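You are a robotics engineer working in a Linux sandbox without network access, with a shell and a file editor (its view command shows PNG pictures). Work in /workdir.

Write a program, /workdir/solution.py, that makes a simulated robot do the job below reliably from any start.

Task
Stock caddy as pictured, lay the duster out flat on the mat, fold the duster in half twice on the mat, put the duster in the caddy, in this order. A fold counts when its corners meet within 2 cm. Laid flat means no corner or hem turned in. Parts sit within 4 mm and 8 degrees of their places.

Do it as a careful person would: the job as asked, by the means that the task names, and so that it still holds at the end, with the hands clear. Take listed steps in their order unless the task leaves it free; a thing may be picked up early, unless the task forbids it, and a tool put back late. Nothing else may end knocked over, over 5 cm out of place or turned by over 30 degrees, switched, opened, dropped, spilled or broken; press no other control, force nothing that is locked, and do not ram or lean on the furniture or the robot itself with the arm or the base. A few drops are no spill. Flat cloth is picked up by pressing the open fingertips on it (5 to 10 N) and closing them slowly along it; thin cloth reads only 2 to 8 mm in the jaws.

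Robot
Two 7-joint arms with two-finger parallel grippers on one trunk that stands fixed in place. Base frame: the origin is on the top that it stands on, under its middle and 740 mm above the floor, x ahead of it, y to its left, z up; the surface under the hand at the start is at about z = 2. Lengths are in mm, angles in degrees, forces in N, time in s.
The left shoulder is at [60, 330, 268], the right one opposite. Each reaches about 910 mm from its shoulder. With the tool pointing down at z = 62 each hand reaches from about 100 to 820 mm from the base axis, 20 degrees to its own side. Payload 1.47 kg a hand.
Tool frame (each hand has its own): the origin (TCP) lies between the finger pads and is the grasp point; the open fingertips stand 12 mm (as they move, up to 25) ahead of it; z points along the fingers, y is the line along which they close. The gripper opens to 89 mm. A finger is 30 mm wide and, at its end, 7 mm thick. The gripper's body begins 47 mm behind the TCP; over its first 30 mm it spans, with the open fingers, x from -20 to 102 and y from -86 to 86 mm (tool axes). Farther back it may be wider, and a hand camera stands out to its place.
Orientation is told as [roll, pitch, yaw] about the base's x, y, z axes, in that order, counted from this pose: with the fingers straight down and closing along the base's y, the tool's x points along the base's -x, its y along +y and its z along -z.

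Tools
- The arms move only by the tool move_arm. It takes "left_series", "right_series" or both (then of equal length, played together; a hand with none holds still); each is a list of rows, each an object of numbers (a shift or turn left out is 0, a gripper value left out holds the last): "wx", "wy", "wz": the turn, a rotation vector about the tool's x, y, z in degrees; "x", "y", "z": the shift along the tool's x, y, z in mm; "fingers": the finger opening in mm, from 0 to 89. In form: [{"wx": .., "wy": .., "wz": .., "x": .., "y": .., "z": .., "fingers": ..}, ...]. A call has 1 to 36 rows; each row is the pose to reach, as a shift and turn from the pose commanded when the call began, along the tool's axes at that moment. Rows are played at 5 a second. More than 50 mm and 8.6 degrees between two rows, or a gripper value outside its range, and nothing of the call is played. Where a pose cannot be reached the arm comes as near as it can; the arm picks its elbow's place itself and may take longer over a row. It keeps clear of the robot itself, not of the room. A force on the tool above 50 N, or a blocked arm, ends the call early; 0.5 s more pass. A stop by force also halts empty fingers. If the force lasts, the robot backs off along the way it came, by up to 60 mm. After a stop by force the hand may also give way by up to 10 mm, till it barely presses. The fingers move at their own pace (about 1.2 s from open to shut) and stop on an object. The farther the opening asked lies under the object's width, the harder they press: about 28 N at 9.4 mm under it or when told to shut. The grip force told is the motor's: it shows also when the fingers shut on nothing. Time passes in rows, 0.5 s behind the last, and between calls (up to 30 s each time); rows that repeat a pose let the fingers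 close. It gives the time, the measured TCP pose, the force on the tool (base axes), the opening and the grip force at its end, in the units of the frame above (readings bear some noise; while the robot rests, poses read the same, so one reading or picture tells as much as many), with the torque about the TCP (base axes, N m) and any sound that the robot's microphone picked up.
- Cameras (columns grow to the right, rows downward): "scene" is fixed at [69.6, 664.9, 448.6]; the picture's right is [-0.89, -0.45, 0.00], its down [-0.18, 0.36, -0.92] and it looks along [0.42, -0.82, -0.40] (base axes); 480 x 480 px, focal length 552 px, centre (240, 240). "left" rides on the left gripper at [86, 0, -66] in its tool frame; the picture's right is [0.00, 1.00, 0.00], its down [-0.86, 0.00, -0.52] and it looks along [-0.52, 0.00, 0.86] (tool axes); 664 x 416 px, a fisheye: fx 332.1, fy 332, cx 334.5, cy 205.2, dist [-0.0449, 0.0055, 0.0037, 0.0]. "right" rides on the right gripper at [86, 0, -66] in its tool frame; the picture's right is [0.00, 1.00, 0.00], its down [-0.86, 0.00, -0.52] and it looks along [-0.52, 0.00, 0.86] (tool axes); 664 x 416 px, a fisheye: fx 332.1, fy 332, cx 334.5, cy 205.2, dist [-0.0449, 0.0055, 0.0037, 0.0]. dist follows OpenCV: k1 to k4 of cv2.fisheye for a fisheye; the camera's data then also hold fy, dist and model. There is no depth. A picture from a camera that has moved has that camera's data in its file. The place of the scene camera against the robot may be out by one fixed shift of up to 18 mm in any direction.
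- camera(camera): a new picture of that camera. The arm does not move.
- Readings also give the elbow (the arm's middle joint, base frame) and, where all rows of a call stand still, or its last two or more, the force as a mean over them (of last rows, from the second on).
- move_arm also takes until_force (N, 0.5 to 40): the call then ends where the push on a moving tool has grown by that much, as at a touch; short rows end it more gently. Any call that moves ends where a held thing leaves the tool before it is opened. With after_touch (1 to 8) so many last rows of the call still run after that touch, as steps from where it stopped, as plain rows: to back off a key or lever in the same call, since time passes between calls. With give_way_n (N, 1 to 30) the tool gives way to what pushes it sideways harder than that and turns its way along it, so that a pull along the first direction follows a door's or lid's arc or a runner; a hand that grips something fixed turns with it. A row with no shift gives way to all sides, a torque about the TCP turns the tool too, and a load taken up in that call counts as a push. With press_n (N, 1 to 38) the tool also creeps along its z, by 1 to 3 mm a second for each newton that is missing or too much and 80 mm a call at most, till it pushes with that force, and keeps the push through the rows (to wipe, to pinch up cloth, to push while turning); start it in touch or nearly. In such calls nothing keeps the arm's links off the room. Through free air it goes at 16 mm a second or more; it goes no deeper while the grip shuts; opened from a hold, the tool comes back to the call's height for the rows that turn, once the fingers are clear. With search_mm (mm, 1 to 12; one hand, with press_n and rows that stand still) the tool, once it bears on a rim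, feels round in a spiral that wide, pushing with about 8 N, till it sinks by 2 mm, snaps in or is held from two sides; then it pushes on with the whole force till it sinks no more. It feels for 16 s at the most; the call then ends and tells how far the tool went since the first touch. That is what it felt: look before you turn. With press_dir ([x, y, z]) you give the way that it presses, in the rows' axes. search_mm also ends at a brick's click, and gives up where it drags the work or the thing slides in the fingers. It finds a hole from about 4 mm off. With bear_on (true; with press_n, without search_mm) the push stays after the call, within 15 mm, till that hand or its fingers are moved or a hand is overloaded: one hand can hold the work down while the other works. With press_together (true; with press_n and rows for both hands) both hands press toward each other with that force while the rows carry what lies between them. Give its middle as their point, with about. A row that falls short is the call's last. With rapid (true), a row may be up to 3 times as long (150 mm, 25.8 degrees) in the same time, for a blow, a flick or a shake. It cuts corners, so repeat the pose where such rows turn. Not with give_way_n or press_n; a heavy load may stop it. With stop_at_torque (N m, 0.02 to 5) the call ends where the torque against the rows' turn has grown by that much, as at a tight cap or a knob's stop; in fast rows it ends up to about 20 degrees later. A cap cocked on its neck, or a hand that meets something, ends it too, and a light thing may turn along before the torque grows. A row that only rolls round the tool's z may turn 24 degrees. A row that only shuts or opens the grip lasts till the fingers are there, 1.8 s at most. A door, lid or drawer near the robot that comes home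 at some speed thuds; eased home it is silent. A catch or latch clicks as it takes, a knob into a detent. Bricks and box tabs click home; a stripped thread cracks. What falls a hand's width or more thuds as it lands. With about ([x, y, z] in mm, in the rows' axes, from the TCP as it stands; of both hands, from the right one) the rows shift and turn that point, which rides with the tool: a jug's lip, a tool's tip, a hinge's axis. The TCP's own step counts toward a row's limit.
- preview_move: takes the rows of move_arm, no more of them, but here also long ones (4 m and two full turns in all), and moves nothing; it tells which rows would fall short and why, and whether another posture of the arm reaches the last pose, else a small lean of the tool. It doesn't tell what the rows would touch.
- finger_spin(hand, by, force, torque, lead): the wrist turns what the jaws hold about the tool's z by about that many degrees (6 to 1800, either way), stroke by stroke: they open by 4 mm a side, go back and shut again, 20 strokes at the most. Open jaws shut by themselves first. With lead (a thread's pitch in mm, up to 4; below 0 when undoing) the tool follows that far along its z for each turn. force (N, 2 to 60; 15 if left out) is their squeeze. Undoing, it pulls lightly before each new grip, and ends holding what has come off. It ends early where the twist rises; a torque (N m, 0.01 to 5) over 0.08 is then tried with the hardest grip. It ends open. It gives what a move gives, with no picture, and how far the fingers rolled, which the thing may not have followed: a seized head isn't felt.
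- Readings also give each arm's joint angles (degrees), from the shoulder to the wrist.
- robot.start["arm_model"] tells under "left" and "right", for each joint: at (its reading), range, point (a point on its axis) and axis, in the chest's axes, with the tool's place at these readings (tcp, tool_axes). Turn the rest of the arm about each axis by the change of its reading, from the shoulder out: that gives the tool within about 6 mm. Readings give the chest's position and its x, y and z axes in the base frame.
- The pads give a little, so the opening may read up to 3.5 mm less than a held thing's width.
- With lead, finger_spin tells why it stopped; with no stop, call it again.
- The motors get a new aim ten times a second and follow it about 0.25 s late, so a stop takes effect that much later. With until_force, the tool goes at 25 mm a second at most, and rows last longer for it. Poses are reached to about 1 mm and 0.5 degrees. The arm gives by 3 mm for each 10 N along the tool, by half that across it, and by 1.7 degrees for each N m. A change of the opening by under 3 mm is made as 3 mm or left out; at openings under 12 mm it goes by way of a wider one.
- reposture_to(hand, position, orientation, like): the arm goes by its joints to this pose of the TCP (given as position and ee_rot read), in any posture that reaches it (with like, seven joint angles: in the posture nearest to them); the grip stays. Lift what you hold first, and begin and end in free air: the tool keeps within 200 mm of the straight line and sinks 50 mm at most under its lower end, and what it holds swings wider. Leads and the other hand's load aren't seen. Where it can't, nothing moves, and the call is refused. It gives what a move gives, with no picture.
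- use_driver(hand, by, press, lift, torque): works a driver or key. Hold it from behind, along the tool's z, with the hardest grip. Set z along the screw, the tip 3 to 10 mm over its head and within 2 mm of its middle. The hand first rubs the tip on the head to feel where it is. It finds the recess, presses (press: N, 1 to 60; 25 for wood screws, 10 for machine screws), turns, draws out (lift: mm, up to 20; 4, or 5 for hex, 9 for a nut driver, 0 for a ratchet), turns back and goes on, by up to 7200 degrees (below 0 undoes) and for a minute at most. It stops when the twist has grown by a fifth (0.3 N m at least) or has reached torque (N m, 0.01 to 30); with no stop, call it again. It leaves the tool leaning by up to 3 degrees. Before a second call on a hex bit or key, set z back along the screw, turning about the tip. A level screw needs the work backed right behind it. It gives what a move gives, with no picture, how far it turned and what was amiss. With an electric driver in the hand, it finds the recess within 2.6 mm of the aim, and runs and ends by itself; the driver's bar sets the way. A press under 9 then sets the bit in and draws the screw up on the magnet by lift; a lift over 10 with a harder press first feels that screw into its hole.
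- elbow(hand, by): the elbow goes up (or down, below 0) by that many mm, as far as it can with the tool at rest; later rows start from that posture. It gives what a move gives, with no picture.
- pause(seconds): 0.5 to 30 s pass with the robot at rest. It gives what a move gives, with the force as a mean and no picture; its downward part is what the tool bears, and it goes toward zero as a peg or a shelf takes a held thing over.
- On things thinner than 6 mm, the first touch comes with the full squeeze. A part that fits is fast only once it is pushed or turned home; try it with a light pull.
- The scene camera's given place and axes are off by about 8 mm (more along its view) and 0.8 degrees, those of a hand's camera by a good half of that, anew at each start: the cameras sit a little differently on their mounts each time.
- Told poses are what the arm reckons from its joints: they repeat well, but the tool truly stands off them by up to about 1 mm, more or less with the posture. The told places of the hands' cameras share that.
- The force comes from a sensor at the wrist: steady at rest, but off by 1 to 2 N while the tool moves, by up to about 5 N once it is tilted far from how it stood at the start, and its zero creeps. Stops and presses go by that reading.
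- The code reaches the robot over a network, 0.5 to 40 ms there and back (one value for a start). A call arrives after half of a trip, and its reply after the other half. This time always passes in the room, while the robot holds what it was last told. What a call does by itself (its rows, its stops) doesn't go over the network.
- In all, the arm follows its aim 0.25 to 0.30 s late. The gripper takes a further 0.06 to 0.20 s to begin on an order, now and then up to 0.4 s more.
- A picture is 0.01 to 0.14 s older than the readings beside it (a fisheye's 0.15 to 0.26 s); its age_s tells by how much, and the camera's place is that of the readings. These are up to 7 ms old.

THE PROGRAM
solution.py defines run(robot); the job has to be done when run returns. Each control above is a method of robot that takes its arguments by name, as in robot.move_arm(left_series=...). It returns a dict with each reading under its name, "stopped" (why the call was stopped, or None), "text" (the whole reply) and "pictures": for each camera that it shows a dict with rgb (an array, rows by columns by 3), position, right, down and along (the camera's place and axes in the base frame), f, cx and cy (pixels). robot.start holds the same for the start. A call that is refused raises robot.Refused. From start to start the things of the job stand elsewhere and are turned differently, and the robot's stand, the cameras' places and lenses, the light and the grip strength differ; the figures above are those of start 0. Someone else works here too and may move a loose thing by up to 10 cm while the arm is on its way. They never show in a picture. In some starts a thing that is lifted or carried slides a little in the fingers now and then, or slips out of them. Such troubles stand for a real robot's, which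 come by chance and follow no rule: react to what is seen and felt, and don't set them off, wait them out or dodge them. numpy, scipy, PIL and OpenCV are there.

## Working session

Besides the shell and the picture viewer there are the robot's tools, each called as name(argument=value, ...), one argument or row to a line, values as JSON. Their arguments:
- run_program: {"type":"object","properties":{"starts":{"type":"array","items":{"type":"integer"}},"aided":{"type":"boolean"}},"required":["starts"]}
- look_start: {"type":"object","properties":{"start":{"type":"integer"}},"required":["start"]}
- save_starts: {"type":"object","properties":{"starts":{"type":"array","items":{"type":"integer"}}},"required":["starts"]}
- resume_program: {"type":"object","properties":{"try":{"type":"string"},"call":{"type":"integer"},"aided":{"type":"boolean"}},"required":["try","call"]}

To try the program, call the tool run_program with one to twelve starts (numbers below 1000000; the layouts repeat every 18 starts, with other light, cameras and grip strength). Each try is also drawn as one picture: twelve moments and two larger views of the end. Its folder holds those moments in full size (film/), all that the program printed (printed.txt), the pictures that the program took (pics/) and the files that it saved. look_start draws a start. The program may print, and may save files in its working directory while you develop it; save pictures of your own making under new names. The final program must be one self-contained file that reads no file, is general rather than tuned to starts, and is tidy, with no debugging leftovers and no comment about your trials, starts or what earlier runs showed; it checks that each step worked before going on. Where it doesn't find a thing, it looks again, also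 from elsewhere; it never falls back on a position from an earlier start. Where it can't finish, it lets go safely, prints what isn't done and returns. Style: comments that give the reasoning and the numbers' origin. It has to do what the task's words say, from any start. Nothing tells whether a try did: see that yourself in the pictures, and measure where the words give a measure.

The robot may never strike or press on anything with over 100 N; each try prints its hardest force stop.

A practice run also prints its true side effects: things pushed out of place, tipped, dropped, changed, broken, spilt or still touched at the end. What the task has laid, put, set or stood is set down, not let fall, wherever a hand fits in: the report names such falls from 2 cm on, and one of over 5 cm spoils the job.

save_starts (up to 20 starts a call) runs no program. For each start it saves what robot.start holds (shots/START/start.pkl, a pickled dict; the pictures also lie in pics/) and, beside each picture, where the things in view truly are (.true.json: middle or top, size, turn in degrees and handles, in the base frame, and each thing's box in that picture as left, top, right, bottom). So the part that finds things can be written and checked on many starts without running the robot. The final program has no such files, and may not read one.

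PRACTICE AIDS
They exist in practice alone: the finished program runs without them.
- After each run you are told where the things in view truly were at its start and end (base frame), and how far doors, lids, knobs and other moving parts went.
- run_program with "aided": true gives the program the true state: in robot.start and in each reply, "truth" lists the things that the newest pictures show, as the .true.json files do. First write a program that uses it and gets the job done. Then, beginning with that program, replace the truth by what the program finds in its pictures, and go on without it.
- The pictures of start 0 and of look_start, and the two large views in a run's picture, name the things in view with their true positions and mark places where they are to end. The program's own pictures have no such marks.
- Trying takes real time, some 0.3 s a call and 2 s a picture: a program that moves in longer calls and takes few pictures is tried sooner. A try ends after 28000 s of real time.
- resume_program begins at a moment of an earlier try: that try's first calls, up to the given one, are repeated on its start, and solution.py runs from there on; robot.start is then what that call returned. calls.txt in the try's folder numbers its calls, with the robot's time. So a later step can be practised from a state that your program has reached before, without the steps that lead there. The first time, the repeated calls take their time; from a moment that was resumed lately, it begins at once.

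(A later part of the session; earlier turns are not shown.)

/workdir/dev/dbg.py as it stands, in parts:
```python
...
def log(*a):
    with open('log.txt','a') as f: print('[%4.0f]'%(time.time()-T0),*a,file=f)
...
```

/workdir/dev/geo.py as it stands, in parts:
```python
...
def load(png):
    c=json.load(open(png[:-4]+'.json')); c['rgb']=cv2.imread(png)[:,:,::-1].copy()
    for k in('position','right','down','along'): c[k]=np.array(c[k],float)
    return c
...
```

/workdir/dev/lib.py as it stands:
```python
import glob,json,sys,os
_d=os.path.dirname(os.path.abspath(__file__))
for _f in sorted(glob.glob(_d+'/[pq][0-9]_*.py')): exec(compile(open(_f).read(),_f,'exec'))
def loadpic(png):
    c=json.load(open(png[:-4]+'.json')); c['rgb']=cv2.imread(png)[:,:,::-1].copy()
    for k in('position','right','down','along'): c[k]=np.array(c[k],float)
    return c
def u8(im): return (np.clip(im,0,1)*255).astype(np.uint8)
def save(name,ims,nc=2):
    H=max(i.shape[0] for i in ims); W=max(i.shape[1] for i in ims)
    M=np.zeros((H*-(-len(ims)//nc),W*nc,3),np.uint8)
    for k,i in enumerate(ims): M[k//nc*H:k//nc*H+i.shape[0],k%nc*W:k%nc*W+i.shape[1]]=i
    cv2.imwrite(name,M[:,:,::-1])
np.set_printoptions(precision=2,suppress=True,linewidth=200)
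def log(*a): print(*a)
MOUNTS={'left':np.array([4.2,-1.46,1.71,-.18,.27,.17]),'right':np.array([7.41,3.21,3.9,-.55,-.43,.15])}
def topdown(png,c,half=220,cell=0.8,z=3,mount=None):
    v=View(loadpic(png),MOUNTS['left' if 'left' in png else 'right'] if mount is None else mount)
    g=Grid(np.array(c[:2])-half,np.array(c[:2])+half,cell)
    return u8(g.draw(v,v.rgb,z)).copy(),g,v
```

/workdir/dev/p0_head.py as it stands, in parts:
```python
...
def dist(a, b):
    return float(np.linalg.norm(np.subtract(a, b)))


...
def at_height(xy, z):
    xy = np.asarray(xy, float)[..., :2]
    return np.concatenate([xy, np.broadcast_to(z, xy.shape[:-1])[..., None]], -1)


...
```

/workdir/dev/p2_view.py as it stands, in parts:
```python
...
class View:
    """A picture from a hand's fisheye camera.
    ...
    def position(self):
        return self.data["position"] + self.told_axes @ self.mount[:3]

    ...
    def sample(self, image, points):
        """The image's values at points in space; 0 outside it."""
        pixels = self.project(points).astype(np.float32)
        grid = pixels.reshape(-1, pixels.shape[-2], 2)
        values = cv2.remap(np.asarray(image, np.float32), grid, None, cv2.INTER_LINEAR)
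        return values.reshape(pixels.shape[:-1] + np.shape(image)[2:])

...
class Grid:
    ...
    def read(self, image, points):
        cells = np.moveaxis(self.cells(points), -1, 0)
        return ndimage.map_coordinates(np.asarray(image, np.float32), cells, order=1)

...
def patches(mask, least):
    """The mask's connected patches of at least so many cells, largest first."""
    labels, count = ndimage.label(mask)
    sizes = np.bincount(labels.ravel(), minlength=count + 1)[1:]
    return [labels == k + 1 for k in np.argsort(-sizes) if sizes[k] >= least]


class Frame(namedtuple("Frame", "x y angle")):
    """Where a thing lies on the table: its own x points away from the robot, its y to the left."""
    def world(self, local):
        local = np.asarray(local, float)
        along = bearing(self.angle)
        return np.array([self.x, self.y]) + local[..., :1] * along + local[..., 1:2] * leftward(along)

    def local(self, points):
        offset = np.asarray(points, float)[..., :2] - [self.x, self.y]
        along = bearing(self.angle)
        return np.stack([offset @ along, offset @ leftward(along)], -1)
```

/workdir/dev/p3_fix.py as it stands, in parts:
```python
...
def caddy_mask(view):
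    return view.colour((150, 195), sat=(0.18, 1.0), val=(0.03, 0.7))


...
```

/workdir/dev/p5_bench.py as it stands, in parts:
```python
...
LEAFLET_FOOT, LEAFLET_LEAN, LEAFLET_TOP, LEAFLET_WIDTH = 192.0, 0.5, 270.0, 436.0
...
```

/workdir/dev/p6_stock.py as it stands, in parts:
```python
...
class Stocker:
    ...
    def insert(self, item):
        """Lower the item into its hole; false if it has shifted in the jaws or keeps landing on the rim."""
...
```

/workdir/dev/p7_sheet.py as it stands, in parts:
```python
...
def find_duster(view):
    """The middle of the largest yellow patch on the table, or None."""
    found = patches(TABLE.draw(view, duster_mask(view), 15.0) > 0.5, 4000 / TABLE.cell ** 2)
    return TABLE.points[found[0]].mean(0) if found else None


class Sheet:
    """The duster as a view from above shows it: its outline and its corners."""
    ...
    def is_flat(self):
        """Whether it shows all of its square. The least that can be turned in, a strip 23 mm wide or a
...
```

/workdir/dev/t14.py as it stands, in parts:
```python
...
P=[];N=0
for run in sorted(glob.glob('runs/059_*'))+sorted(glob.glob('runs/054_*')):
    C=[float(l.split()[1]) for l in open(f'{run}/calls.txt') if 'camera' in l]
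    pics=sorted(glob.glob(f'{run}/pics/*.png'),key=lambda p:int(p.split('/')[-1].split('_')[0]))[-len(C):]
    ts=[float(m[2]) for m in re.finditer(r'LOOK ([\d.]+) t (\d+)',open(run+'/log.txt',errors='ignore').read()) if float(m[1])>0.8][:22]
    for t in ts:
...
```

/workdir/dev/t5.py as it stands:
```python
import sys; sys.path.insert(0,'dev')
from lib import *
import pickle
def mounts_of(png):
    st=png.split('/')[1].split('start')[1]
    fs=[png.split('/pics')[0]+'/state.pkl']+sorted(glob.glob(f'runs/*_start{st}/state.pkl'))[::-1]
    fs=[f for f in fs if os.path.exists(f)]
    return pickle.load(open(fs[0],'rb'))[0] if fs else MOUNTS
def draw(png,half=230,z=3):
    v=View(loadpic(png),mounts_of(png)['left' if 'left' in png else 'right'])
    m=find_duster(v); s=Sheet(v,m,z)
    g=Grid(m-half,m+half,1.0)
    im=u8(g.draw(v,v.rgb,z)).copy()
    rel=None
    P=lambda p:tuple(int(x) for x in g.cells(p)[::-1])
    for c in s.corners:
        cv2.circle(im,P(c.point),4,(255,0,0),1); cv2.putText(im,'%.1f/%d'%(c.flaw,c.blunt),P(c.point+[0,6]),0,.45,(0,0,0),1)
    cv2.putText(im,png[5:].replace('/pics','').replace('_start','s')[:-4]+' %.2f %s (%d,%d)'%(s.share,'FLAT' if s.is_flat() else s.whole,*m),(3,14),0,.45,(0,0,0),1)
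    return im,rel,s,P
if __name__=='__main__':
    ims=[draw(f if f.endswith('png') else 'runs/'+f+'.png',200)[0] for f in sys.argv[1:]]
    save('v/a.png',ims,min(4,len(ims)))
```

```bash
cd /workdir && cat > dev/t15.py <<'E'
# per corner: truth displacement against what the picture tells, for nearly flat states
import sys; sys.path.insert(0,'dev')
from t5 import *
import glob,re
R=[]
for run in sorted(glob.glob('runs/059_*'))+sorted(glob.glob('runs/054_*')):
    C=[float(l.split()[1]) for l in open(f'{run}/calls.txt') if 'camera' in l]
    pics=sorted(glob.glob(f'{run}/pics/*.png'),key=lambda p:int(p.split('/')[-1].split('_')[0]))[-len(C):]
    for m in list(re.finditer(r'LOOK ([\d.]+) t (\d+) (\[\[.*?\]\])',open(run+'/log.txt',errors='ignore').read())):
        if float(m[1])<0.955: continue
        t=float(m[2]); c=np.array(eval(m[3]),float)
        png=pics[min(range(len(C)),key=lambda k:abs(C[k]-t))]
        v=View(loadpic(png),mounts_of(png)['left' if 'left' in png else 'right']); s=Sheet(v,find_duster(v)); flat=s.is_flat()
        for k in range(4):
            q=s.quad[k]; j=np.argmin(np.linalg.norm(c[:,:2]-q,axis=1))
            ideal=s.box.world(np.sign(s.box.local(q))*s.size/2)
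            cs=min(s.corners,key=lambda c:dist(c.point,q))
            R.append((round(dist(c[j,:2],ideal)),int(c[j,2]),int(s.dbg[1][k]),round(cs.blunt,1),round(cs.flaw,1),s.sharp[k],flat,run[5:].replace('_start',':'),int(t)))
pickle.dump(R,open('/tmp/R.pkl','wb'))
E
timeout 550 python3 dev/t15.py; python3 - <<'E'
import pickle,numpy as np
R=pickle.load(open('/tmp/R.pkl','rb')); print(len(R))
for lo,hi in ((0,4),(4,7),(7,10),(10,13)):
    r=np.array([x[:5] for x in R if lo<=x[0]<hi]); print(lo,hi,len(r),'z',np.percentile(r[:,1],(50,95)),'L1',np.percentile(r[:,2],(50,95,100)),'local',np.percentile(r[:,3],(50,95,100)))
seen=set()
for x in sorted(R):
    if 13<=x[0]<30 and (x[7],x[0]//3,x[1]//3) not in seen: seen.add((x[7],x[0]//3,x[1]//3)); print(*x,end=' | ')
E
```

```text
336
0 4 204 z [2. 7.] L1 [ 5.  9. 13.] local [1.7 2.8 5.2]
4 7 59 z [ 2. 16.] L1 [ 8. 12. 13.] local [1.9  3.55 5.9 ]
7 10 23 z [ 2.  15.9] L1 [12.  17.9 18. ] local [1.7  5.08 5.5 ]
10 13 9 z [ 4.  14.8] L1 [13.  13.6 14. ] local [1.6  4.28 5.8 ]
13 1 19 1.8 0.7 True False 054:0 448 | 13 2 21 2.5 1.8 True False 059:1 515 | 13 4 14 0.5 0.7 True False 059:5 1320 | 13 11 18 3.0 2.6 False False 059:12 3523 | 16 2 16 12.1 1.4 False False 059:7 1967 | 18 2 17 12.0 1.3 False False 059:7 2034 | 20 3 13 1.4 0.8 True False 059:12 1027 | 24 2 17 1.9 1.4 True False 059:12 998 | 29 5 23 17.9 4.0 False False 059:9 1045 | 
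```

```bash
cd /workdir && cut -c1-170 runs/059_start11/log.txt | grep -v -E "touch|push|caddy \[" | head -30; cat runs/059_start11/printed.txt | head -8 | cut -c1-200; echo; grep -E "see |plan |TROUBLE|seated" runs/059_start13/log.txt | cut -c1-130 | sed -n 1,45p; grep -h -E "TROUBLE|CRASH|Trouble" runs/059_start{8,9,12}/log.txt | cut -c1-220 | sort | uniq | head -12
```

```text
[  35] calib [   0.29   -0.35   -7.99    0.15    0.37    0.28  346.36 -150.97    0.15  413.66 -475.21    0.13    0.86] 786 0.2027041741217575
[  36] calib [   3.59   -2.42   -1.13   -0.19   -0.25    0.08  347.65 -148.77   -0.27 -319.92 -475.21    0.13   -0.05] 322 0.1273513476975474
[  36] t 16.7 Frame(x=346.359457899299, y=-150.97353307812705, angle=0.14723181595620652) Frame(x=413.6630983565716, y=-475.20644504018867, angle=0.12686885988402505) (-2
[  40]   see swab tube 0.88 [ 0.3 -4.7] 
[  40]   see keyboard brush 0.85 [ 1.2 -5.2] 
[  40]   see putty pot 0.81 [-1.7 -3.2] 
[  40] plan screen spray right -240 room 24 False
[  54] plan screen spray right -240 room 27 True
[  61] shut t=36.1 right [360.3, 155.9, 75.7] [0.0, 0.0, 120.1] F [0.0, 0.2, 0.4] open 32.0 28.0 q [23, 37, 40, 101, -30, 52, 137] 
[  73] SHIFTED screen spray Sighting(foot=array([ 413.16, -380.51,  104.11]), axis=array([-0.  ,  0.16,  0.99]), score=0.7108893990516663)
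[  81] stand screen spray Sighting(foot=array([396.1 , -34.45, 101.36]), axis=array([-0.  ,  0.16,  0.99]), score=0.7780698537826538)
[  86] set down t=51.2 right [395.9, -67.4, 110.6] [-0.2, -9.2, 90.0] F [0.1, 0.0, -0.6] open 31.7 28.3 q [-6, -1, 42, 140, 14, 35, 114] 
[  89] plan screen spray right -240 room 74 False
[  95]   see swab tube 0.86 [-4.5 -9.2] LYING
[  95]   see air blower 0.59 [ 6.1 33.5] LYING
[  95] plan screen spray right -240 room 91 True
[ 102] shut t=65.0 right [394.4, -54.3, 77.2] [0.2, 0.0, 119.8] F [-0.1, -0.3, 0.4] open 32.0 28.0 q [-5, 10, 44, 135, -12, 37, 108] 
[ 125] seated screen spray [-0.1  1.2  0. ] 0.76 [415.0, -385.0, 62.0]
[ 125] plan swab tube left 257 room 13 False
[ 132]   see keyboard brush 0.81 [ 2.6 -2.4] 
[ 132] plan swab tube left 260 room 23 True
[ 140] shut t=93.8 left [502.5, 217.6, 71.6] [0.0, 0.3, -99.9] F [-0.3, 0.4, 0.6] open 24.5 28.0 q [7, 11, 6, 130, -2, 37, 96] 
[ 149] stand swab tube Sighting(foot=array([396.07, -40.71, 151.84]), axis=array([-0., -0.,  1.]), score=0.884418785572052)
[ 156] set down t=102.5 left [396.2, -40.4, 73.1] [0.0, 0.2, -99.9] F [-0.5, 0.8, 1.3] open 24.5 27.5 q [27, 19, 20, 120, -10, 41, 135] stopped in row 7 (left hand): the 
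[ 159] plan swab tube right -240 room 75 False
[ 170]   see air blower 0.59 [ 5.4 33.6] LYING
[ 170] plan swab tube right -240 room 81 True
[ 178] shut t=121.6 right [394.1, -39.9, 75.1] [-0.2, -0.1, 120.2] F [0.3, 0.1, 0.6] open 24.5 27.8 q [-3, 12, 44, 133, -14, 37, 111] 
[ 207] seated swab tube [-0.5 -0.3  0. ] 0.71 [413.0, -430.0, 49.0]
[ 207] plan air blower right -100 room 43 False
Taking the others first: no hand can get at the keyboard brush
Taking the others first: no hand can get at the keyboard brush
Taking the others first: no hand can get at the keyboard brush

[  35] plan screen spray right -240 room 15 False
[  48] plan screen spray right -240 room 15 True
[  58] TROUBLE the right hand did not arrive: stopped in row 6 (right hand): the held thing left the tool; the commanded pose is n
[  63]   see keyboard brush 0.35 [-701.5    8.3] 
[  63] plan screen spray right -240 room 15 False
[  69] plan screen spray right -240 room 15 True
[ 100] seated screen spray [-0.2 -0.3  0. ] 0.76 [414.0, -486.0, 62.0]
[ 100] plan swab tube right -240 room 51 False
[ 107] plan swab tube right -240 room 50 True
[ 142] seated swab tube [0.6 0.  0. ] 0.74 [415.0, -528.0, 49.0]
[ 142] plan air blower right -240 room 27 False
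[ 150]   see keyboard brush 0.80 [0.8 2.7] 
[ 150] plan air blower right -240 room 28 True
[ 187] seated air blower [-0.1  0.9  0. ] 0.68 [414.0, -579.0, 58.0]
[ 187] plan keyboard brush left 240 room 29 False
[ 195] plan keyboard brush left 240 room 30 True
[ 219] plan keyboard brush right -240 room 76 False
[ 229] plan keyboard brush right -240 room 77 True
[ 260] seated keyboard brush [0.2 0.4 0. ] 0.68 [414.0, -627.0, 52.0]
[ 260] plan putty pot right -160 room 16 False
[ 268]   see putty pot 0.34 [-1.   0.4] 
[ 275] plan putty pot right -160 room 16 False
[ 282]   see putty pot 0.33 [-0.8  0.1] 
[ 289] plan putty pot right -160 room 16 False
[ 296]   see putty pot 0.34 [-1.1  0.4] 
[ 304] plan putty pot right -160 room 16 False
[ 310]   see putty pot 0.34 [-0.9  0.3] 
[ 317] plan putty pot right -160 room 16 False
[ 324]   see putty pot 0.34 [-0.9  0.2] 
[ 331] plan putty pot right -160 room 15 False
[ 337]   see putty pot 0.35 [-1.   0.1] 
[ 337] TROUBLE the putty pot is not where it seems to be
[ 344] plan putty pot right -160 room 16 False
[ 350]   see putty pot 0.34 [-1.1  0.6] 
[ 357] plan putty pot right -160 room 16 False
[ 364]   see putty pot 0.34 [-1.   0.4] 
[ 371] plan putty pot right -160 room 16 False
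[ 377]   see putty pot 0.35 [-0.9  0.4] 
[ 386] plan putty pot right -160 room 16 False
[ 393]   see putty pot 0.35 [-0.9  0.2] 
[ 400] plan putty pot right -160 room 16 False
[ 408]   see putty pot 0.32 [-0.6  0.5] 
[ 415] plan putty pot right -160 room 16 False
[ 421]   see putty pot 0.35 [-0.8  0.3] 
[ 421] TROUBLE the putty pot is not where it seems to be
    raise Trouble("the duster would not lie flat on the mat")
    raise Trouble("the duster would not stay folded")
    raise Trouble(f"the {hand} hand did not arrive: {arms.stopped or 'out of reach'}")
<run_path>.Trouble: the duster would not lie flat on the mat
<run_path>.Trouble: the duster would not stay folded
<run_path>.Trouble: the right hand did not arrive: stopped in row 6 (right hand): the held thing left the tool; the commanded pose is now the measured one
[11275] CRASH Traceback (most recent call last):
[1763] TROUBLE the duster slipped out
[1771] CRASH ddle, folded=sheet is not None and sheet.share < 0.7)
[2244] TROUBLE the duster slipped out
[2857] TROUBLE left and right hand did not arrive: stopped in row 3 (left hand): the held thing left the tool; the commanded pose is now the measured one
[3357] CRASH Traceback (most recent call last):
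```

```bash
cd /workdir && cat dev/p4_*.py
```

```text
# ---------------------------------------------------------------------------------------------
# Finding the five items
# ---------------------------------------------------------------------------------------------

# Ranges of hue, saturation and value after white balance. The lower bounds of saturation lie
# about halfway between a colour and what it is seen against, so that patches keep their size.
COLOURS = {
    "blue": ((198, 226), (0.46, 1.0), (0.2, 9.0)),
    "green": ((85, 150), (0.2, 1.0), (0.15, 9.0)),
    "red": ((345, 375), (0.42, 1.0), (0.15, 9.0)),
    "tan": ((27, 47), (0.24, 0.52), (0.35, 9.0)),
    "purple": ((242, 295), (0.22, 1.0), (0.15, 9.0)),
    "black": ((0, 360), (0.0, 0.3), (0.0, 0.33)),
}

# Each item is a solid of revolution: its parts from the foot up as (colour, outline), an outline
# being (height, radius) pairs measured in side views. The first coloured part is looked for first.
# The fingertips go down to `grip`: above the caddy's top when the item is home, and under 70 mm
# below the item's top, where the gripper's body begins.
Item = namedtuple("Item", "name hole width height grip parts")
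ITEMS = (  # in the leaflet's order; being tallest first, none stands in the way of the gripper's body
    Item("screen spray", 0, 32.0, 116.0, 52.0, (
        (None, ((0, 16), (27, 16))), ("blue", ((27, 16), (74, 16))),
        (None, ((74, 16), (79, 16), (90, 9))), ("blue", ((90, 10), (116, 10))))),
    Item("swab tube", 1, 25.0, 90.0, 48.0, (
        ("green", ((0, 12), (76, 12))), (None, ((76, 12.5), (90, 12.5))))),
    Item("air blower", 2, 42.0, 108.0, 40.5, (
        ("red", ((0, 15), (5, 19), (13, 21), (38, 21), (52, 17), (65, 8))),
        ("black", ((65, 6.5), (73, 6.5))), ("black", ((73, 3.6), (108, 2))))),
    Item("keyboard brush", 3, 22.0, 96.0, 33.0, (
        ("black", ((0, 11), (56, 11))), (None, ((56, 10.5), (68, 9.5))),
        ("tan", ((68, 9), (86, 12), (96, 8))))),
    Item("putty pot", 4, 28.0, 60.0, 32.0, (
        ("purple", ((0, 14), (47, 14))), ("black", ((47, 14.5), (60, 14.5))))),
)

Sighting = namedtuple("Sighting", "foot axis score")


class ItemFit:
    """Compares an item's model, drawn as a view would show it, with the view's colours."""

    ZOOM = 3  # the model is drawn finer than the picture, to be placed within a pixel

    def __init__(self, view, item):
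        self.view, self.item = view, item
        self.colours = sorted({colour for colour, _ in item.parts if colour})
        self.masks = [cv2.GaussianBlur(view.colour(*COLOURS[c]).astype(np.float32), (0, 0), 0.7)
                      for c in self.colours]

    def outlines(self, foot, axis):
        """The parts' colours and outlines in the picture, the farthest part first."""
        across = unit(np.cross(axis, UP if abs(axis[2]) < 0.7 else [1.0, 0.0, 0.0]))
        ring = np.array([bearing(a) for a in range(0, 360, 15)]) @ [across, np.cross(axis, across)]
        eye = (self.view.position - foot) @ axis
        parts = sorted(self.item.parts, key=lambda part: -abs(np.mean(part[1], 0)[0] - eye))
        return [(colour, self.view.project(np.vstack([foot + z * axis + r * ring for z, r in outline])))
                for colour, outline in parts]

    def window(self, foot, axis, margin):
        """Cut out the picture round a pose of the model; false if little of it is in view."""
        pixels = np.vstack([outline for _, outline in self.outlines(foot, axis)])
        margin = margin * self.view.data["f"] / dist(self.view.position, foot)
        self.low = np.maximum(pixels.min(0) - margin, 0).astype(int)
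        high = np.minimum(pixels.max(0) + margin, self.view.val.shape[::-1]).astype(int)
        if (high - self.low).min() < 4:
            return False
        cut = np.s_[self.low[1]:high[1], self.low[0]:high[0]]
        self.known, *self.seen = (cv2.resize(image[cut].astype(np.float32), None, fx=self.ZOOM, fy=self.ZOOM)
                                  for image in (self.view.usable, *self.masks))
        return self.view.sees(foot + np.linspace(0, self.item.height, 8)[:, None] * axis).mean() > 0.6

    def score(self, foot, axis):
        """The overlap of model and picture, as intersection over union, averaged over the colours."""
        drawn = np.zeros(self.known.shape, np.uint8)
        for colour, outline in self.outlines(foot, axis):
            corners = cv2.convexHull((((outline - self.low + 0.5) * self.ZOOM - 0.5) * 16).astype(np.int32))
            cv2.fillConvexPoly(drawn, corners, self.colours.index(colour) + 1 if colour else 0, shift=4)
        overlaps = []
        for k, seen in enumerate(self.seen):
            model = drawn == k + 1
            both = seen[model].sum()
            overlaps.append(both / (self.known[model].sum() + seen.sum() - both + 1.0))
        return float(np.mean(overlaps)) - (0.1 * self.not_white(foot, axis) if axis[2] < 0.5 else 0.0)

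    def not_white(self, foot, axis):
        """The share of the white parts that show a colour. On the mat this tells a lying tube's top from its foot."""
        heights = [np.mean(outline, 0)[0] for colour, outline in self.item.parts if colour is None]
        return float(np.mean(self.view.sample(self.view.sat, foot + np.outer(heights, axis)) > 0.22)) if heights else 0.0

    def refine(self, pose_of, start, steps):
        """The best pose near `start`; pose_of turns the parameters into foot and axis."""
        best, steps = np.array(start, float), np.array(steps, float)
        for margin, scale in ((14.0, 1.0), (5.0, 0.25)):
            if not self.window(*pose_of(best), margin):
                return Sighting(*pose_of(best), 0.0)
            simplex = best + np.vstack([np.zeros(len(best)), np.diag(steps * scale)])
            fit = minimize(lambda p: -self.score(*pose_of(p)), best, method="Nelder-Mead",
                           options={"initial_simplex": simplex, "xatol": 0.4 * scale, "fatol": 1.0, "maxfev": 70})
            best = fit.x
        return Sighting(*pose_of(best), -fit.fun)

    def key_patches(self):
        """The patches of the item's telling colour: their pixels, and the height of such a part."""
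        colour = next(colour for colour, _ in self.item.parts if colour not in (None, "black"))
        heights = [z for c, outline in self.item.parts if c == colour for z, _ in outline]
        mask = cv2.dilate((self.masks[self.colours.index(colour)] > 0.5).astype(np.uint8), np.ones((3, 3)))
        for patch in patches(mask, 40)[:8]:
            yield np.argwhere(patch)[:, ::-1], np.mean(heights)

    def standing(self, allowed, floor):
        """The best upright pose, among the places that `allowed` accepts."""
        guesses = []
        for pixels, height in self.key_patches():
            for z in (height - 25, height, height + 25):
                foot = at_height(self.view.on_level(pixels.mean(0), z), 0.0)
                if allowed(foot) and self.window(foot, UP, 14.0):
                    guesses.append((self.score(foot, UP), foot))
        guesses.sort(key=lambda guess: -guess[0])
        return best_of(self.refine(lambda p, z=floor(foot): (at_height(p, z), UP), foot[:2], (6, 6))
                       for score, foot in guesses[:3] if score > 0.1)

    def lying(self, allowed, floor):
        """The best pose on its side, as after a fall."""
        guesses = []
        for pixels, height in self.key_patches():
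            middle = self.view.on_level(pixels.mean(0), self.item.width / 2)

            def pose_of(p, height=height, z=floor(middle) + self.item.width / 2):
                axis = at_height(bearing(p[2]), 0.0)
                return at_height(p, z) - height * axis, axis

            for start in ([*middle, angle] for angle in range(0, 360, 30)):
                if allowed(middle) and self.window(*pose_of(start), 14.0):
                    guesses.append((self.score(*pose_of(start)), pose_of, start))
        guesses.sort(key=lambda guess: -guess[0])
        return best_of(self.refine(pose_of, start, (6, 6, 15)) for score, pose_of, start in guesses[:3] if score > 0.15)

    def held(self, tool):
        """The best pose in the jaws, where it can slide along the pads and turn about the line between them.

        It has to fit clearly better than the pose in which the item was taken, or that one is given.
        """
        def pose_of(p):
            axis = turn(p[2] * tool.axes[:, 1]) @ -tool.axes[:, 2]
            return tool.position + p[0] * tool.axes[:, 0] - (grasp_height(self.item) + p[1]) * axis, axis

        self.window(*pose_of((0, 15, 0)), 40.0)
        starts = sorted(product((0,), (0, 12, 24, 36), (-24, -12, 0, 12, 24)), key=lambda p: -self.score(*pose_of(p)))
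        moved = best_of(self.refine(pose_of, start, (3, 6, 6)) for start in starts[:3])
        as_taken = self.refine(lambda p: pose_of((p[0], 0, 0)), (0,), (2,))
        self.dbg=(moved,as_taken)  #DBG
        return moved if moved.score > as_taken.score + 0.1 else Sighting(*pose_of((0, 0, 0)), as_taken.score)


def grasp_height(item):
    """The TCP's height over the foot of an item that is taken standing."""
    return item.grip + tip_reach(item.width)


def best_of(sightings):
    return max(sightings, key=lambda sighting: sighting.score, default=Sighting(None, None, 0.0))


def find_item(views, item, allowed, floor):
    """The best sighting in these views. From one side a standing item can pass for a lying one
    farther off, so lying has to fit clearly better."""
    fits = [ItemFit(view, item) for view in views]
    upright = best_of(fit.standing(allowed, floor) for fit in fits)
    fallen = best_of(fit.lying(allowed, floor) for fit in fits if upright.score < 0.7)
    return fallen if fallen.score > max(upright.score, 0.4) + 0.12 else upright
```

```bash
cd /workdir && grep -v -E "touch|push|caddy \[" runs/059_start11/log.txt | sed -n '30,60p' | cut -c1-150; grep -B4 -A3 "slipped out" runs/059_start8/log.txt | cut -c1-200; tail -8 runs/059_start8/calls.txt | cut -c1-200; grep -n "putty pot 0.34" runs/059_start13/log.txt | head -1; ls runs/059_start13/pics | sed -n 28,42p | tr '\n' ' '
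```

```text
[ 207] plan air blower right -100 room 43 False
[ 217]   see air blower 0.72 [-0.7 -3.3] 
[ 217]   see keyboard brush 0.46 [ 239.9 -124.2] 
[ 217] plan air blower right -100 room 44 False
[ 222]   see air blower 0.72 [-0.6 -3. ] 
[ 222] plan air blower right -100 room 44 True
[ 230] shut t=156.6 right [474.2, 100.4, 64.1] [0.0, 0.1, -100.0] F [0.9, 0.9, 2.3] open 36.0 18.7 q [17, 41, 35, 94, -28, 53, -16] 
[ 260] seated air blower [0.7 1.9 0. ] 0.6 [415.0, -479.0, 58.0]
[ 260] plan putty pot left 250 room 26 False
[ 269]   see keyboard brush 0.33 [ 274.7 -130.5] 
[ 269]   see putty pot 0.48 [ 1.2 -1.4] 
[ 269] plan putty pot left 250 room 26 True
[ 277] shut t=190.6 left [611.4, 134.4, 56.1] [0.1, 0.0, -110.1] F [-0.3, 0.6, 1.2] open 28.8 27.9 q [19, 33, 0, 99, 0, 46, 89] 
[ 287] stand putty pot Sighting(foot=array([395.95, -40.84, 152.  ]), axis=array([-0.,  0.,  1.]), score=0.9214431643486023)
[ 293] set down t=199.5 left [395.5, -40.9, 43.1] [0.0, -0.1, -110.1] F [-0.8, 0.6, 1.7] open 28.1 28.1 q [38, 22, 9, 121, -5, 36, 121] 
[ 296] plan putty pot right -240 room 110 False
[ 308] plan putty pot right -240 room 111 True
[ 316] shut t=218.7 right [393.6, -40.8, 57.4] [0.0, 0.1, 120.0] F [0.4, 0.1, 0.6] open 28.8 28.1 q [-10, 18, 50, 133, -24, 36, 118] 
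[ 351] seated putty pot [0.4 1.1 0. ] 0.54 [415.0, -567.0, 34.0]
[ 351] CRASH Traceback (most recent call last):
  File "solution.py", line 2167, in run
    try: drive(robot)
         ~~~~~^^^^^^^
  File "solution.py", line 2178, in drive
    Stocker(b,views).stock()
    ~~~~~~~~~~~~~~~~~~~~~~^^
  File "solution.py", line 1284, in stock
    raise Trouble("not in the caddy: " + ", ".join(item.name for item in self.loose()))
<run_path>.Trouble: not in the caddy: keyboard brush

[1709] pinched [2.4, 1.7] t 574 [[163,74,3],[153,-163,5],[417,-184,2],[430,61,1]] AB 267 DC 265 AD 237 BC 245 AC 362 BD 356 top 23 0.86 open 2.4 1.7
[1750]   taut 208 + 36 of 131 tension 1.2 (-0.0) True
[1750] hanging t 582 [[336,236,335],[330,240,104],[339,-31,94],[345,-39,312]] AB 276 DC 271 AD 231 BC 218 AC 360 BD 348 top 348 0.08 open 2.4 1.4
[1751]   lay [{'l': [198, 240, 358], 'r': [198, -1, 358]}, {'l': [487, 240, 34], 'r': [487, -1, 34]}]
[1763] TROUBLE the duster slipped out
[1771] CRASH ddle, folded=sheet is not None and sheet.share < 0.7)
  File "solution.py", line 1981, in lay_flat
    self.set_down()
266 572.1 s move_arm
267 573.7 s move_arm
268 577.7 s move_arm
269 578.7 s pause
270 580.7 s move_arm
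271 581.7 s pause
272 584.2 s move_arm
273 585.7 s move_arm
41:[ 268]   see putty pot 0.34 [-1.   0.4] 
037_right.png 046_right.json 046_right.png 056_right.json 056_right.png 060_right.json 060_right.png 068_right.json 068_right.png 076_right.json 076_right.png 080_right.json 080_right.png 088_right.json 088_right.png 
```

```bash
cd /workdir && cat dev/lib.py | cut -c1-220; cat dev/t11.py | cut -c1-200; cat dev/t10.py | cut -c1-220; cat > /tmp/lf.py <<'E'
import sys; sys.path.insert(0,'dev')
from t5 import *
import glob
for run in sorted(glob.glob('runs/059_*')):
    m,mat,c=pickle.load(open(run+'/state.pkl','rb')); mat=Frame(*mat)
    png=[p for p in sorted(glob.glob(run+'/pics/*right.png')) if not p.split('/')[-1].startswith('000')][0]
    view=View(loadpic(png),m['right'])
    z, y = np.meshgrid(np.arange(0.0, 160.0, 2.0), np.arange(-400.0, 350.0, 2.0), indexing="ij")
    face = at_height(mat.world(np.stack([LEAFLET_FOOT + 8 + LEAFLET_LEAN * z, y], -1)), z)
    print(run[5:],view.position.round(),[(round(y[p].mean()),round(z[p].mean(),1),p.sum()) for p in patches(view.sample(caddy_mask(view), face) > 0.5, 500)])
E
python3 /tmp/lf.py
```

```text
import glob,json,sys,os
_d=os.path.dirname(os.path.abspath(__file__))
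for _f in sorted(glob.glob(_d+'/[pq][0-9]_*.py')): exec(compile(open(_f).read(),_f,'exec'))
def loadpic(png):
    c=json.load(open(png[:-4]+'.json')); c['rgb']=cv2.imread(png)[:,:,::-1].copy()
    for k in('position','right','down','along'): c[k]=np.array(c[k],float)
    return c
def u8(im): return (np.clip(im,0,1)*255).astype(np.uint8)
def save(name,ims,nc=2):
    H=max(i.shape[0] for i in ims); W=max(i.shape[1] for i in ims)
    M=np.zeros((H*-(-len(ims)//nc),W*nc,3),np.uint8)
    for k,i in enumerate(ims): M[k//nc*H:k//nc*H+i.shape[0],k%nc*W:k%nc*W+i.shape[1]]=i
    cv2.imwrite(name,M[:,:,::-1])
np.set_printoptions(precision=2,suppress=True,linewidth=200)
def log(*a): print(*a)
MOUNTS={'left':np.array([4.2,-1.46,1.71,-.18,.27,.17]),'right':np.array([7.41,3.21,3.9,-.55,-.43,.15])}
def topdown(png,c,half=220,cell=0.8,z=3,mount=None):
    v=View(loadpic(png),MOUNTS['left' if 'left' in png else 'right'] if mount is None else mount)
    g=Grid(np.array(c[:2])-half,np.array(c[:2])+half,cell)
    return u8(g.draw(v,v.rgb,z)).copy(),g,v
import sys; sys.path.insert(0,'dev')
from t10 import *
def parts(f,stations,opening):
    a=f.arms; out=[]
    wound = {h: a.unwound(h, pose).yaw - pose.yaw for h, pose in stations[0].items()}
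    for i,(p,q) in enumerate(zip(stations,stations[1:])):
      for sh in np.linspace(0,1,5):
        st={h:p[h].toward(q[h],sh) for h in p}
        out.append((a.gap(**{h: st.get(h, f.bench.parking(h)) for h in HANDS}),'gap',i+sh))
        for h,pose in st.items():
            pts=hand_points(pose,opening)
            out+=[(a.ease(h,pose),h[0]+'ease',i+sh),(f.bench.room(pts),h[0]+'room',i+sh),(f.bench.caddy_room(pts),h[0]+'caddy',i+sh),(WRIST_RANGE-abs(pose.yaw+wound[h]-a.mid_yaw(h,pose.position)),h[0]
    best={}
    for v,n,i in sorted(out):
        best.setdefault(n,(round(v),i))
    return min(out)[0],{k:v for k,v in best.items() if v[0]<15}
def bench(mat):
    b=Bench(R(0)); b.leaflet=(-240,212); b.mat=Frame(*mat,0); b.caddy=Frame(mat[0]+67,mat[1]-325,0); return b,Folder(b)
if __name__=='__main__':
  for mat in ((297,-250),(247,-200),(347,-250)):
    b,f=bench(mat); s=Fake(f.place()); print(mat,f.place())
    ends=(s.quad[[0,1]]+s.quad[[3,2]])/2
    R_=[]
    for m,st,pl in f.fold_plans(ends,(18,),(0,180,45,135),[(10,90),(22,90)]):
        R_.append((*parts(f,st(),46.),pl.args))
    for r in sorted(R_,key=lambda r:-r[0])[:4]+sorted([r for r in R_ if r[2][2] in(0,180)],key=lambda r:-r[0])[:5]: print('  ',round(r[0]),r[1],r[2])
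# feasibility of all cloth plans for each place of the mat
import sys; sys.path.insert(0,'dev')
from t5 import *
import time
class R:
    def __init__(s,st): s.start=pickle.load(open(f'shots/{st}/start.pkl','rb'))
class Fake(Sheet):
    def __init__(s,c,ang=0,size=(274,274)):
        s.box=Frame(*c,ang); s.size=np.array(size,float); s.middle=np.array(c,float); s.share=0.98
        s.quad=s.box.world(np.array([(1,-1),(1,1),(-1,1),(-1,-1)])*s.size/2); s.outline=Sheet.evenly(np.vstack([np.linspace(s.quad[k],s.quad[(k+1)%4],200) for k in range(4)]))
        s.grid=Grid(s.middle-300,s.middle+300,1.); s.mask=(np.abs(s.box.local(s.grid.points))<s.size/2).all(-1); s.depth=ndimage.distance_transform_edt(s.mask)
        s.corners=s.find_corners(); s.sharp=[True]*4
def D(st): return {h[0]:(*p.position.astype(int).tolist(),int(p.yaw),int(np.linalg.norm(p.lean))) for h,p in st.items()}
def hems(f,s):
    out={}
    plans=list(f.pair_plans(s))
    for k in range(4):
        mid=(s.quad[k]+s.quad[(k+1)%4])/2
        t=time.time(); pl=f.best([p for p in plans if dist(p[2][0].middle,mid)<40])
        out['flnr'[k]]=pl and (pl[1],pl[2],pl[0].splay)
    return out
if __name__=='__main__':
  for mat in ((347,-150),(347,-250),(297,-200),(297,-250),(247,-200)):
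    b=Bench(R(0)); b.leaflet=(-240,212); b.mat=Frame(*mat,0); b.caddy=Frame(mat[0]+67,mat[1]-325,0); f=Folder(b); print('MAT',mat)
    if 'lay' in sys.argv:
      for way,course in ((1,0),(-1,180),(1,-90),(-1,-90)):
        out=[]
        for tw in twist_choices():
            t=time.time(); pl=f.best(f.lay_plans(Pair(HANG_AT,course+90*way,238.,0,tw),course))
            out.append(pl and (*pl.args[0].middle.astype(int).tolist(),pl.args[0].splay,*pl.args[1:],'%.1fs'%(time.time()-t)))
        print(' lay',way,course,*out)
        ok=[o for o in out[2:]+out[:2] if o]
        if not ok: continue
        c=np.array(ok[0][:2])-95*bearing(course); s=Fake(c)
        print('   stretch',[(pl:=f.best(f.stretch_plans(s,w),0.)) and (pl.args[0],pl.args[3]) for w in range(4)],'next',hems(f,s))
        if course==-90:
            for k in range(4):
                t=time.time(); st=f.best(f.draw_plans(s),0.)
                print('   draw %.1fs'%(time.time()-t),c.round(),st and (D(st[0]),D(st[1])))
                if not st: break
                c=c+middle_of(st[1])-middle_of(st[0]); s=Fake(c)
                if f.on_mat(s.outline): break
    if 'fold' in sys.argv:
      s=Fake(f.place()); print(' stretch',[bool(f.best(f.stretch_plans(s,w),0.)) for w in range(4)],'next',hems(f,s))
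      def fold(plans,layers):
          t=time.time(); pl=f.best(plans,46.)
          if not pl: print(' fold',layers,None); return None
          st=pl(); print(' fold',layers,pl.args,D(st[0]),D(st[2]),D(st[-1]),'%.0f %.1fs'%(f.leeway(st,46.),time.time()-t)); return pl.args
      f.fold=fold
      A=f.fold_once(s)
      if not A: continue
      A=f.fold_again(Fake(b.mat.world(A[4]),0,(274,137)))
      if not A: continue
      pl=f.best(f.stow_plans(Fake(b.mat.world(A[4]),0,(137,137)),bearing(A[2]-90*A[3])),46.); print(' stow',pl and (pl.args,D(pl()[0]),D(pl()[3]),D(pl()[-1]),'%.0f'%f.leeway(pl(),46.)))
059_start1 [ 383. -309.  524.] [(-100, np.float64(51.1), np.int64(1682)), (98, np.float64(50.8), np.int64(1472))]
059_start10 [ 375. -308.  529.] [(-119, np.float64(58.9), np.int64(1671)), (81, np.float64(54.5), np.int64(1357))]
059_start11 [ 380. -310.  529.] [(-126, np.float64(51.9), np.int64(1780)), (80, np.float64(43.6), np.int64(1455))]
059_start12 [ 377. -310.  507.] [(64, np.float64(55.4), np.int64(1447)), (-130, np.float64(54.7), np.int64(1405))]
059_start13 [ 381. -309.  517.] [(82, np.float64(54.6), np.int64(1414)), (-112, np.float64(56.4), np.int64(1392))]
059_start2 [ 384. -308.  522.] [(-110, np.float64(51.6), np.int64(1849)), (96, np.float64(41.2), np.int64(1533))]
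059_start3 [ 383. -307.  523.] [(-143, np.float64(57.6), np.int64(1692)), (62, np.float64(44.4), np.int64(1467))]
059_start5 [ 384. -310.  524.] [(-93, np.float64(48.7), np.int64(1701)), (109, np.float64(48.5), np.int64(1449))]
059_start6 [ 377. -311.  518.] [(46, np.float64(45.4), np.int64(1481)), (-153, np.float64(32.9), np.int64(1001))]
059_start7 [ 376. -310.  518.] [(-116, np.float64(56.3), np.int64(1749)), (91, np.float64(45.8), np.int64(1452))]
059_start8 [ 379. -310.  520.] [(-116, np.float64(55.6), np.int64(1697)), (85, np.float64(54.4), np.int64(1412))]
059_start9 [ 380. -313.  519.] [(-119, np.float64(60.1), np.int64(1826)), (81, np.float64(54.7), np.int64(1458))]
```

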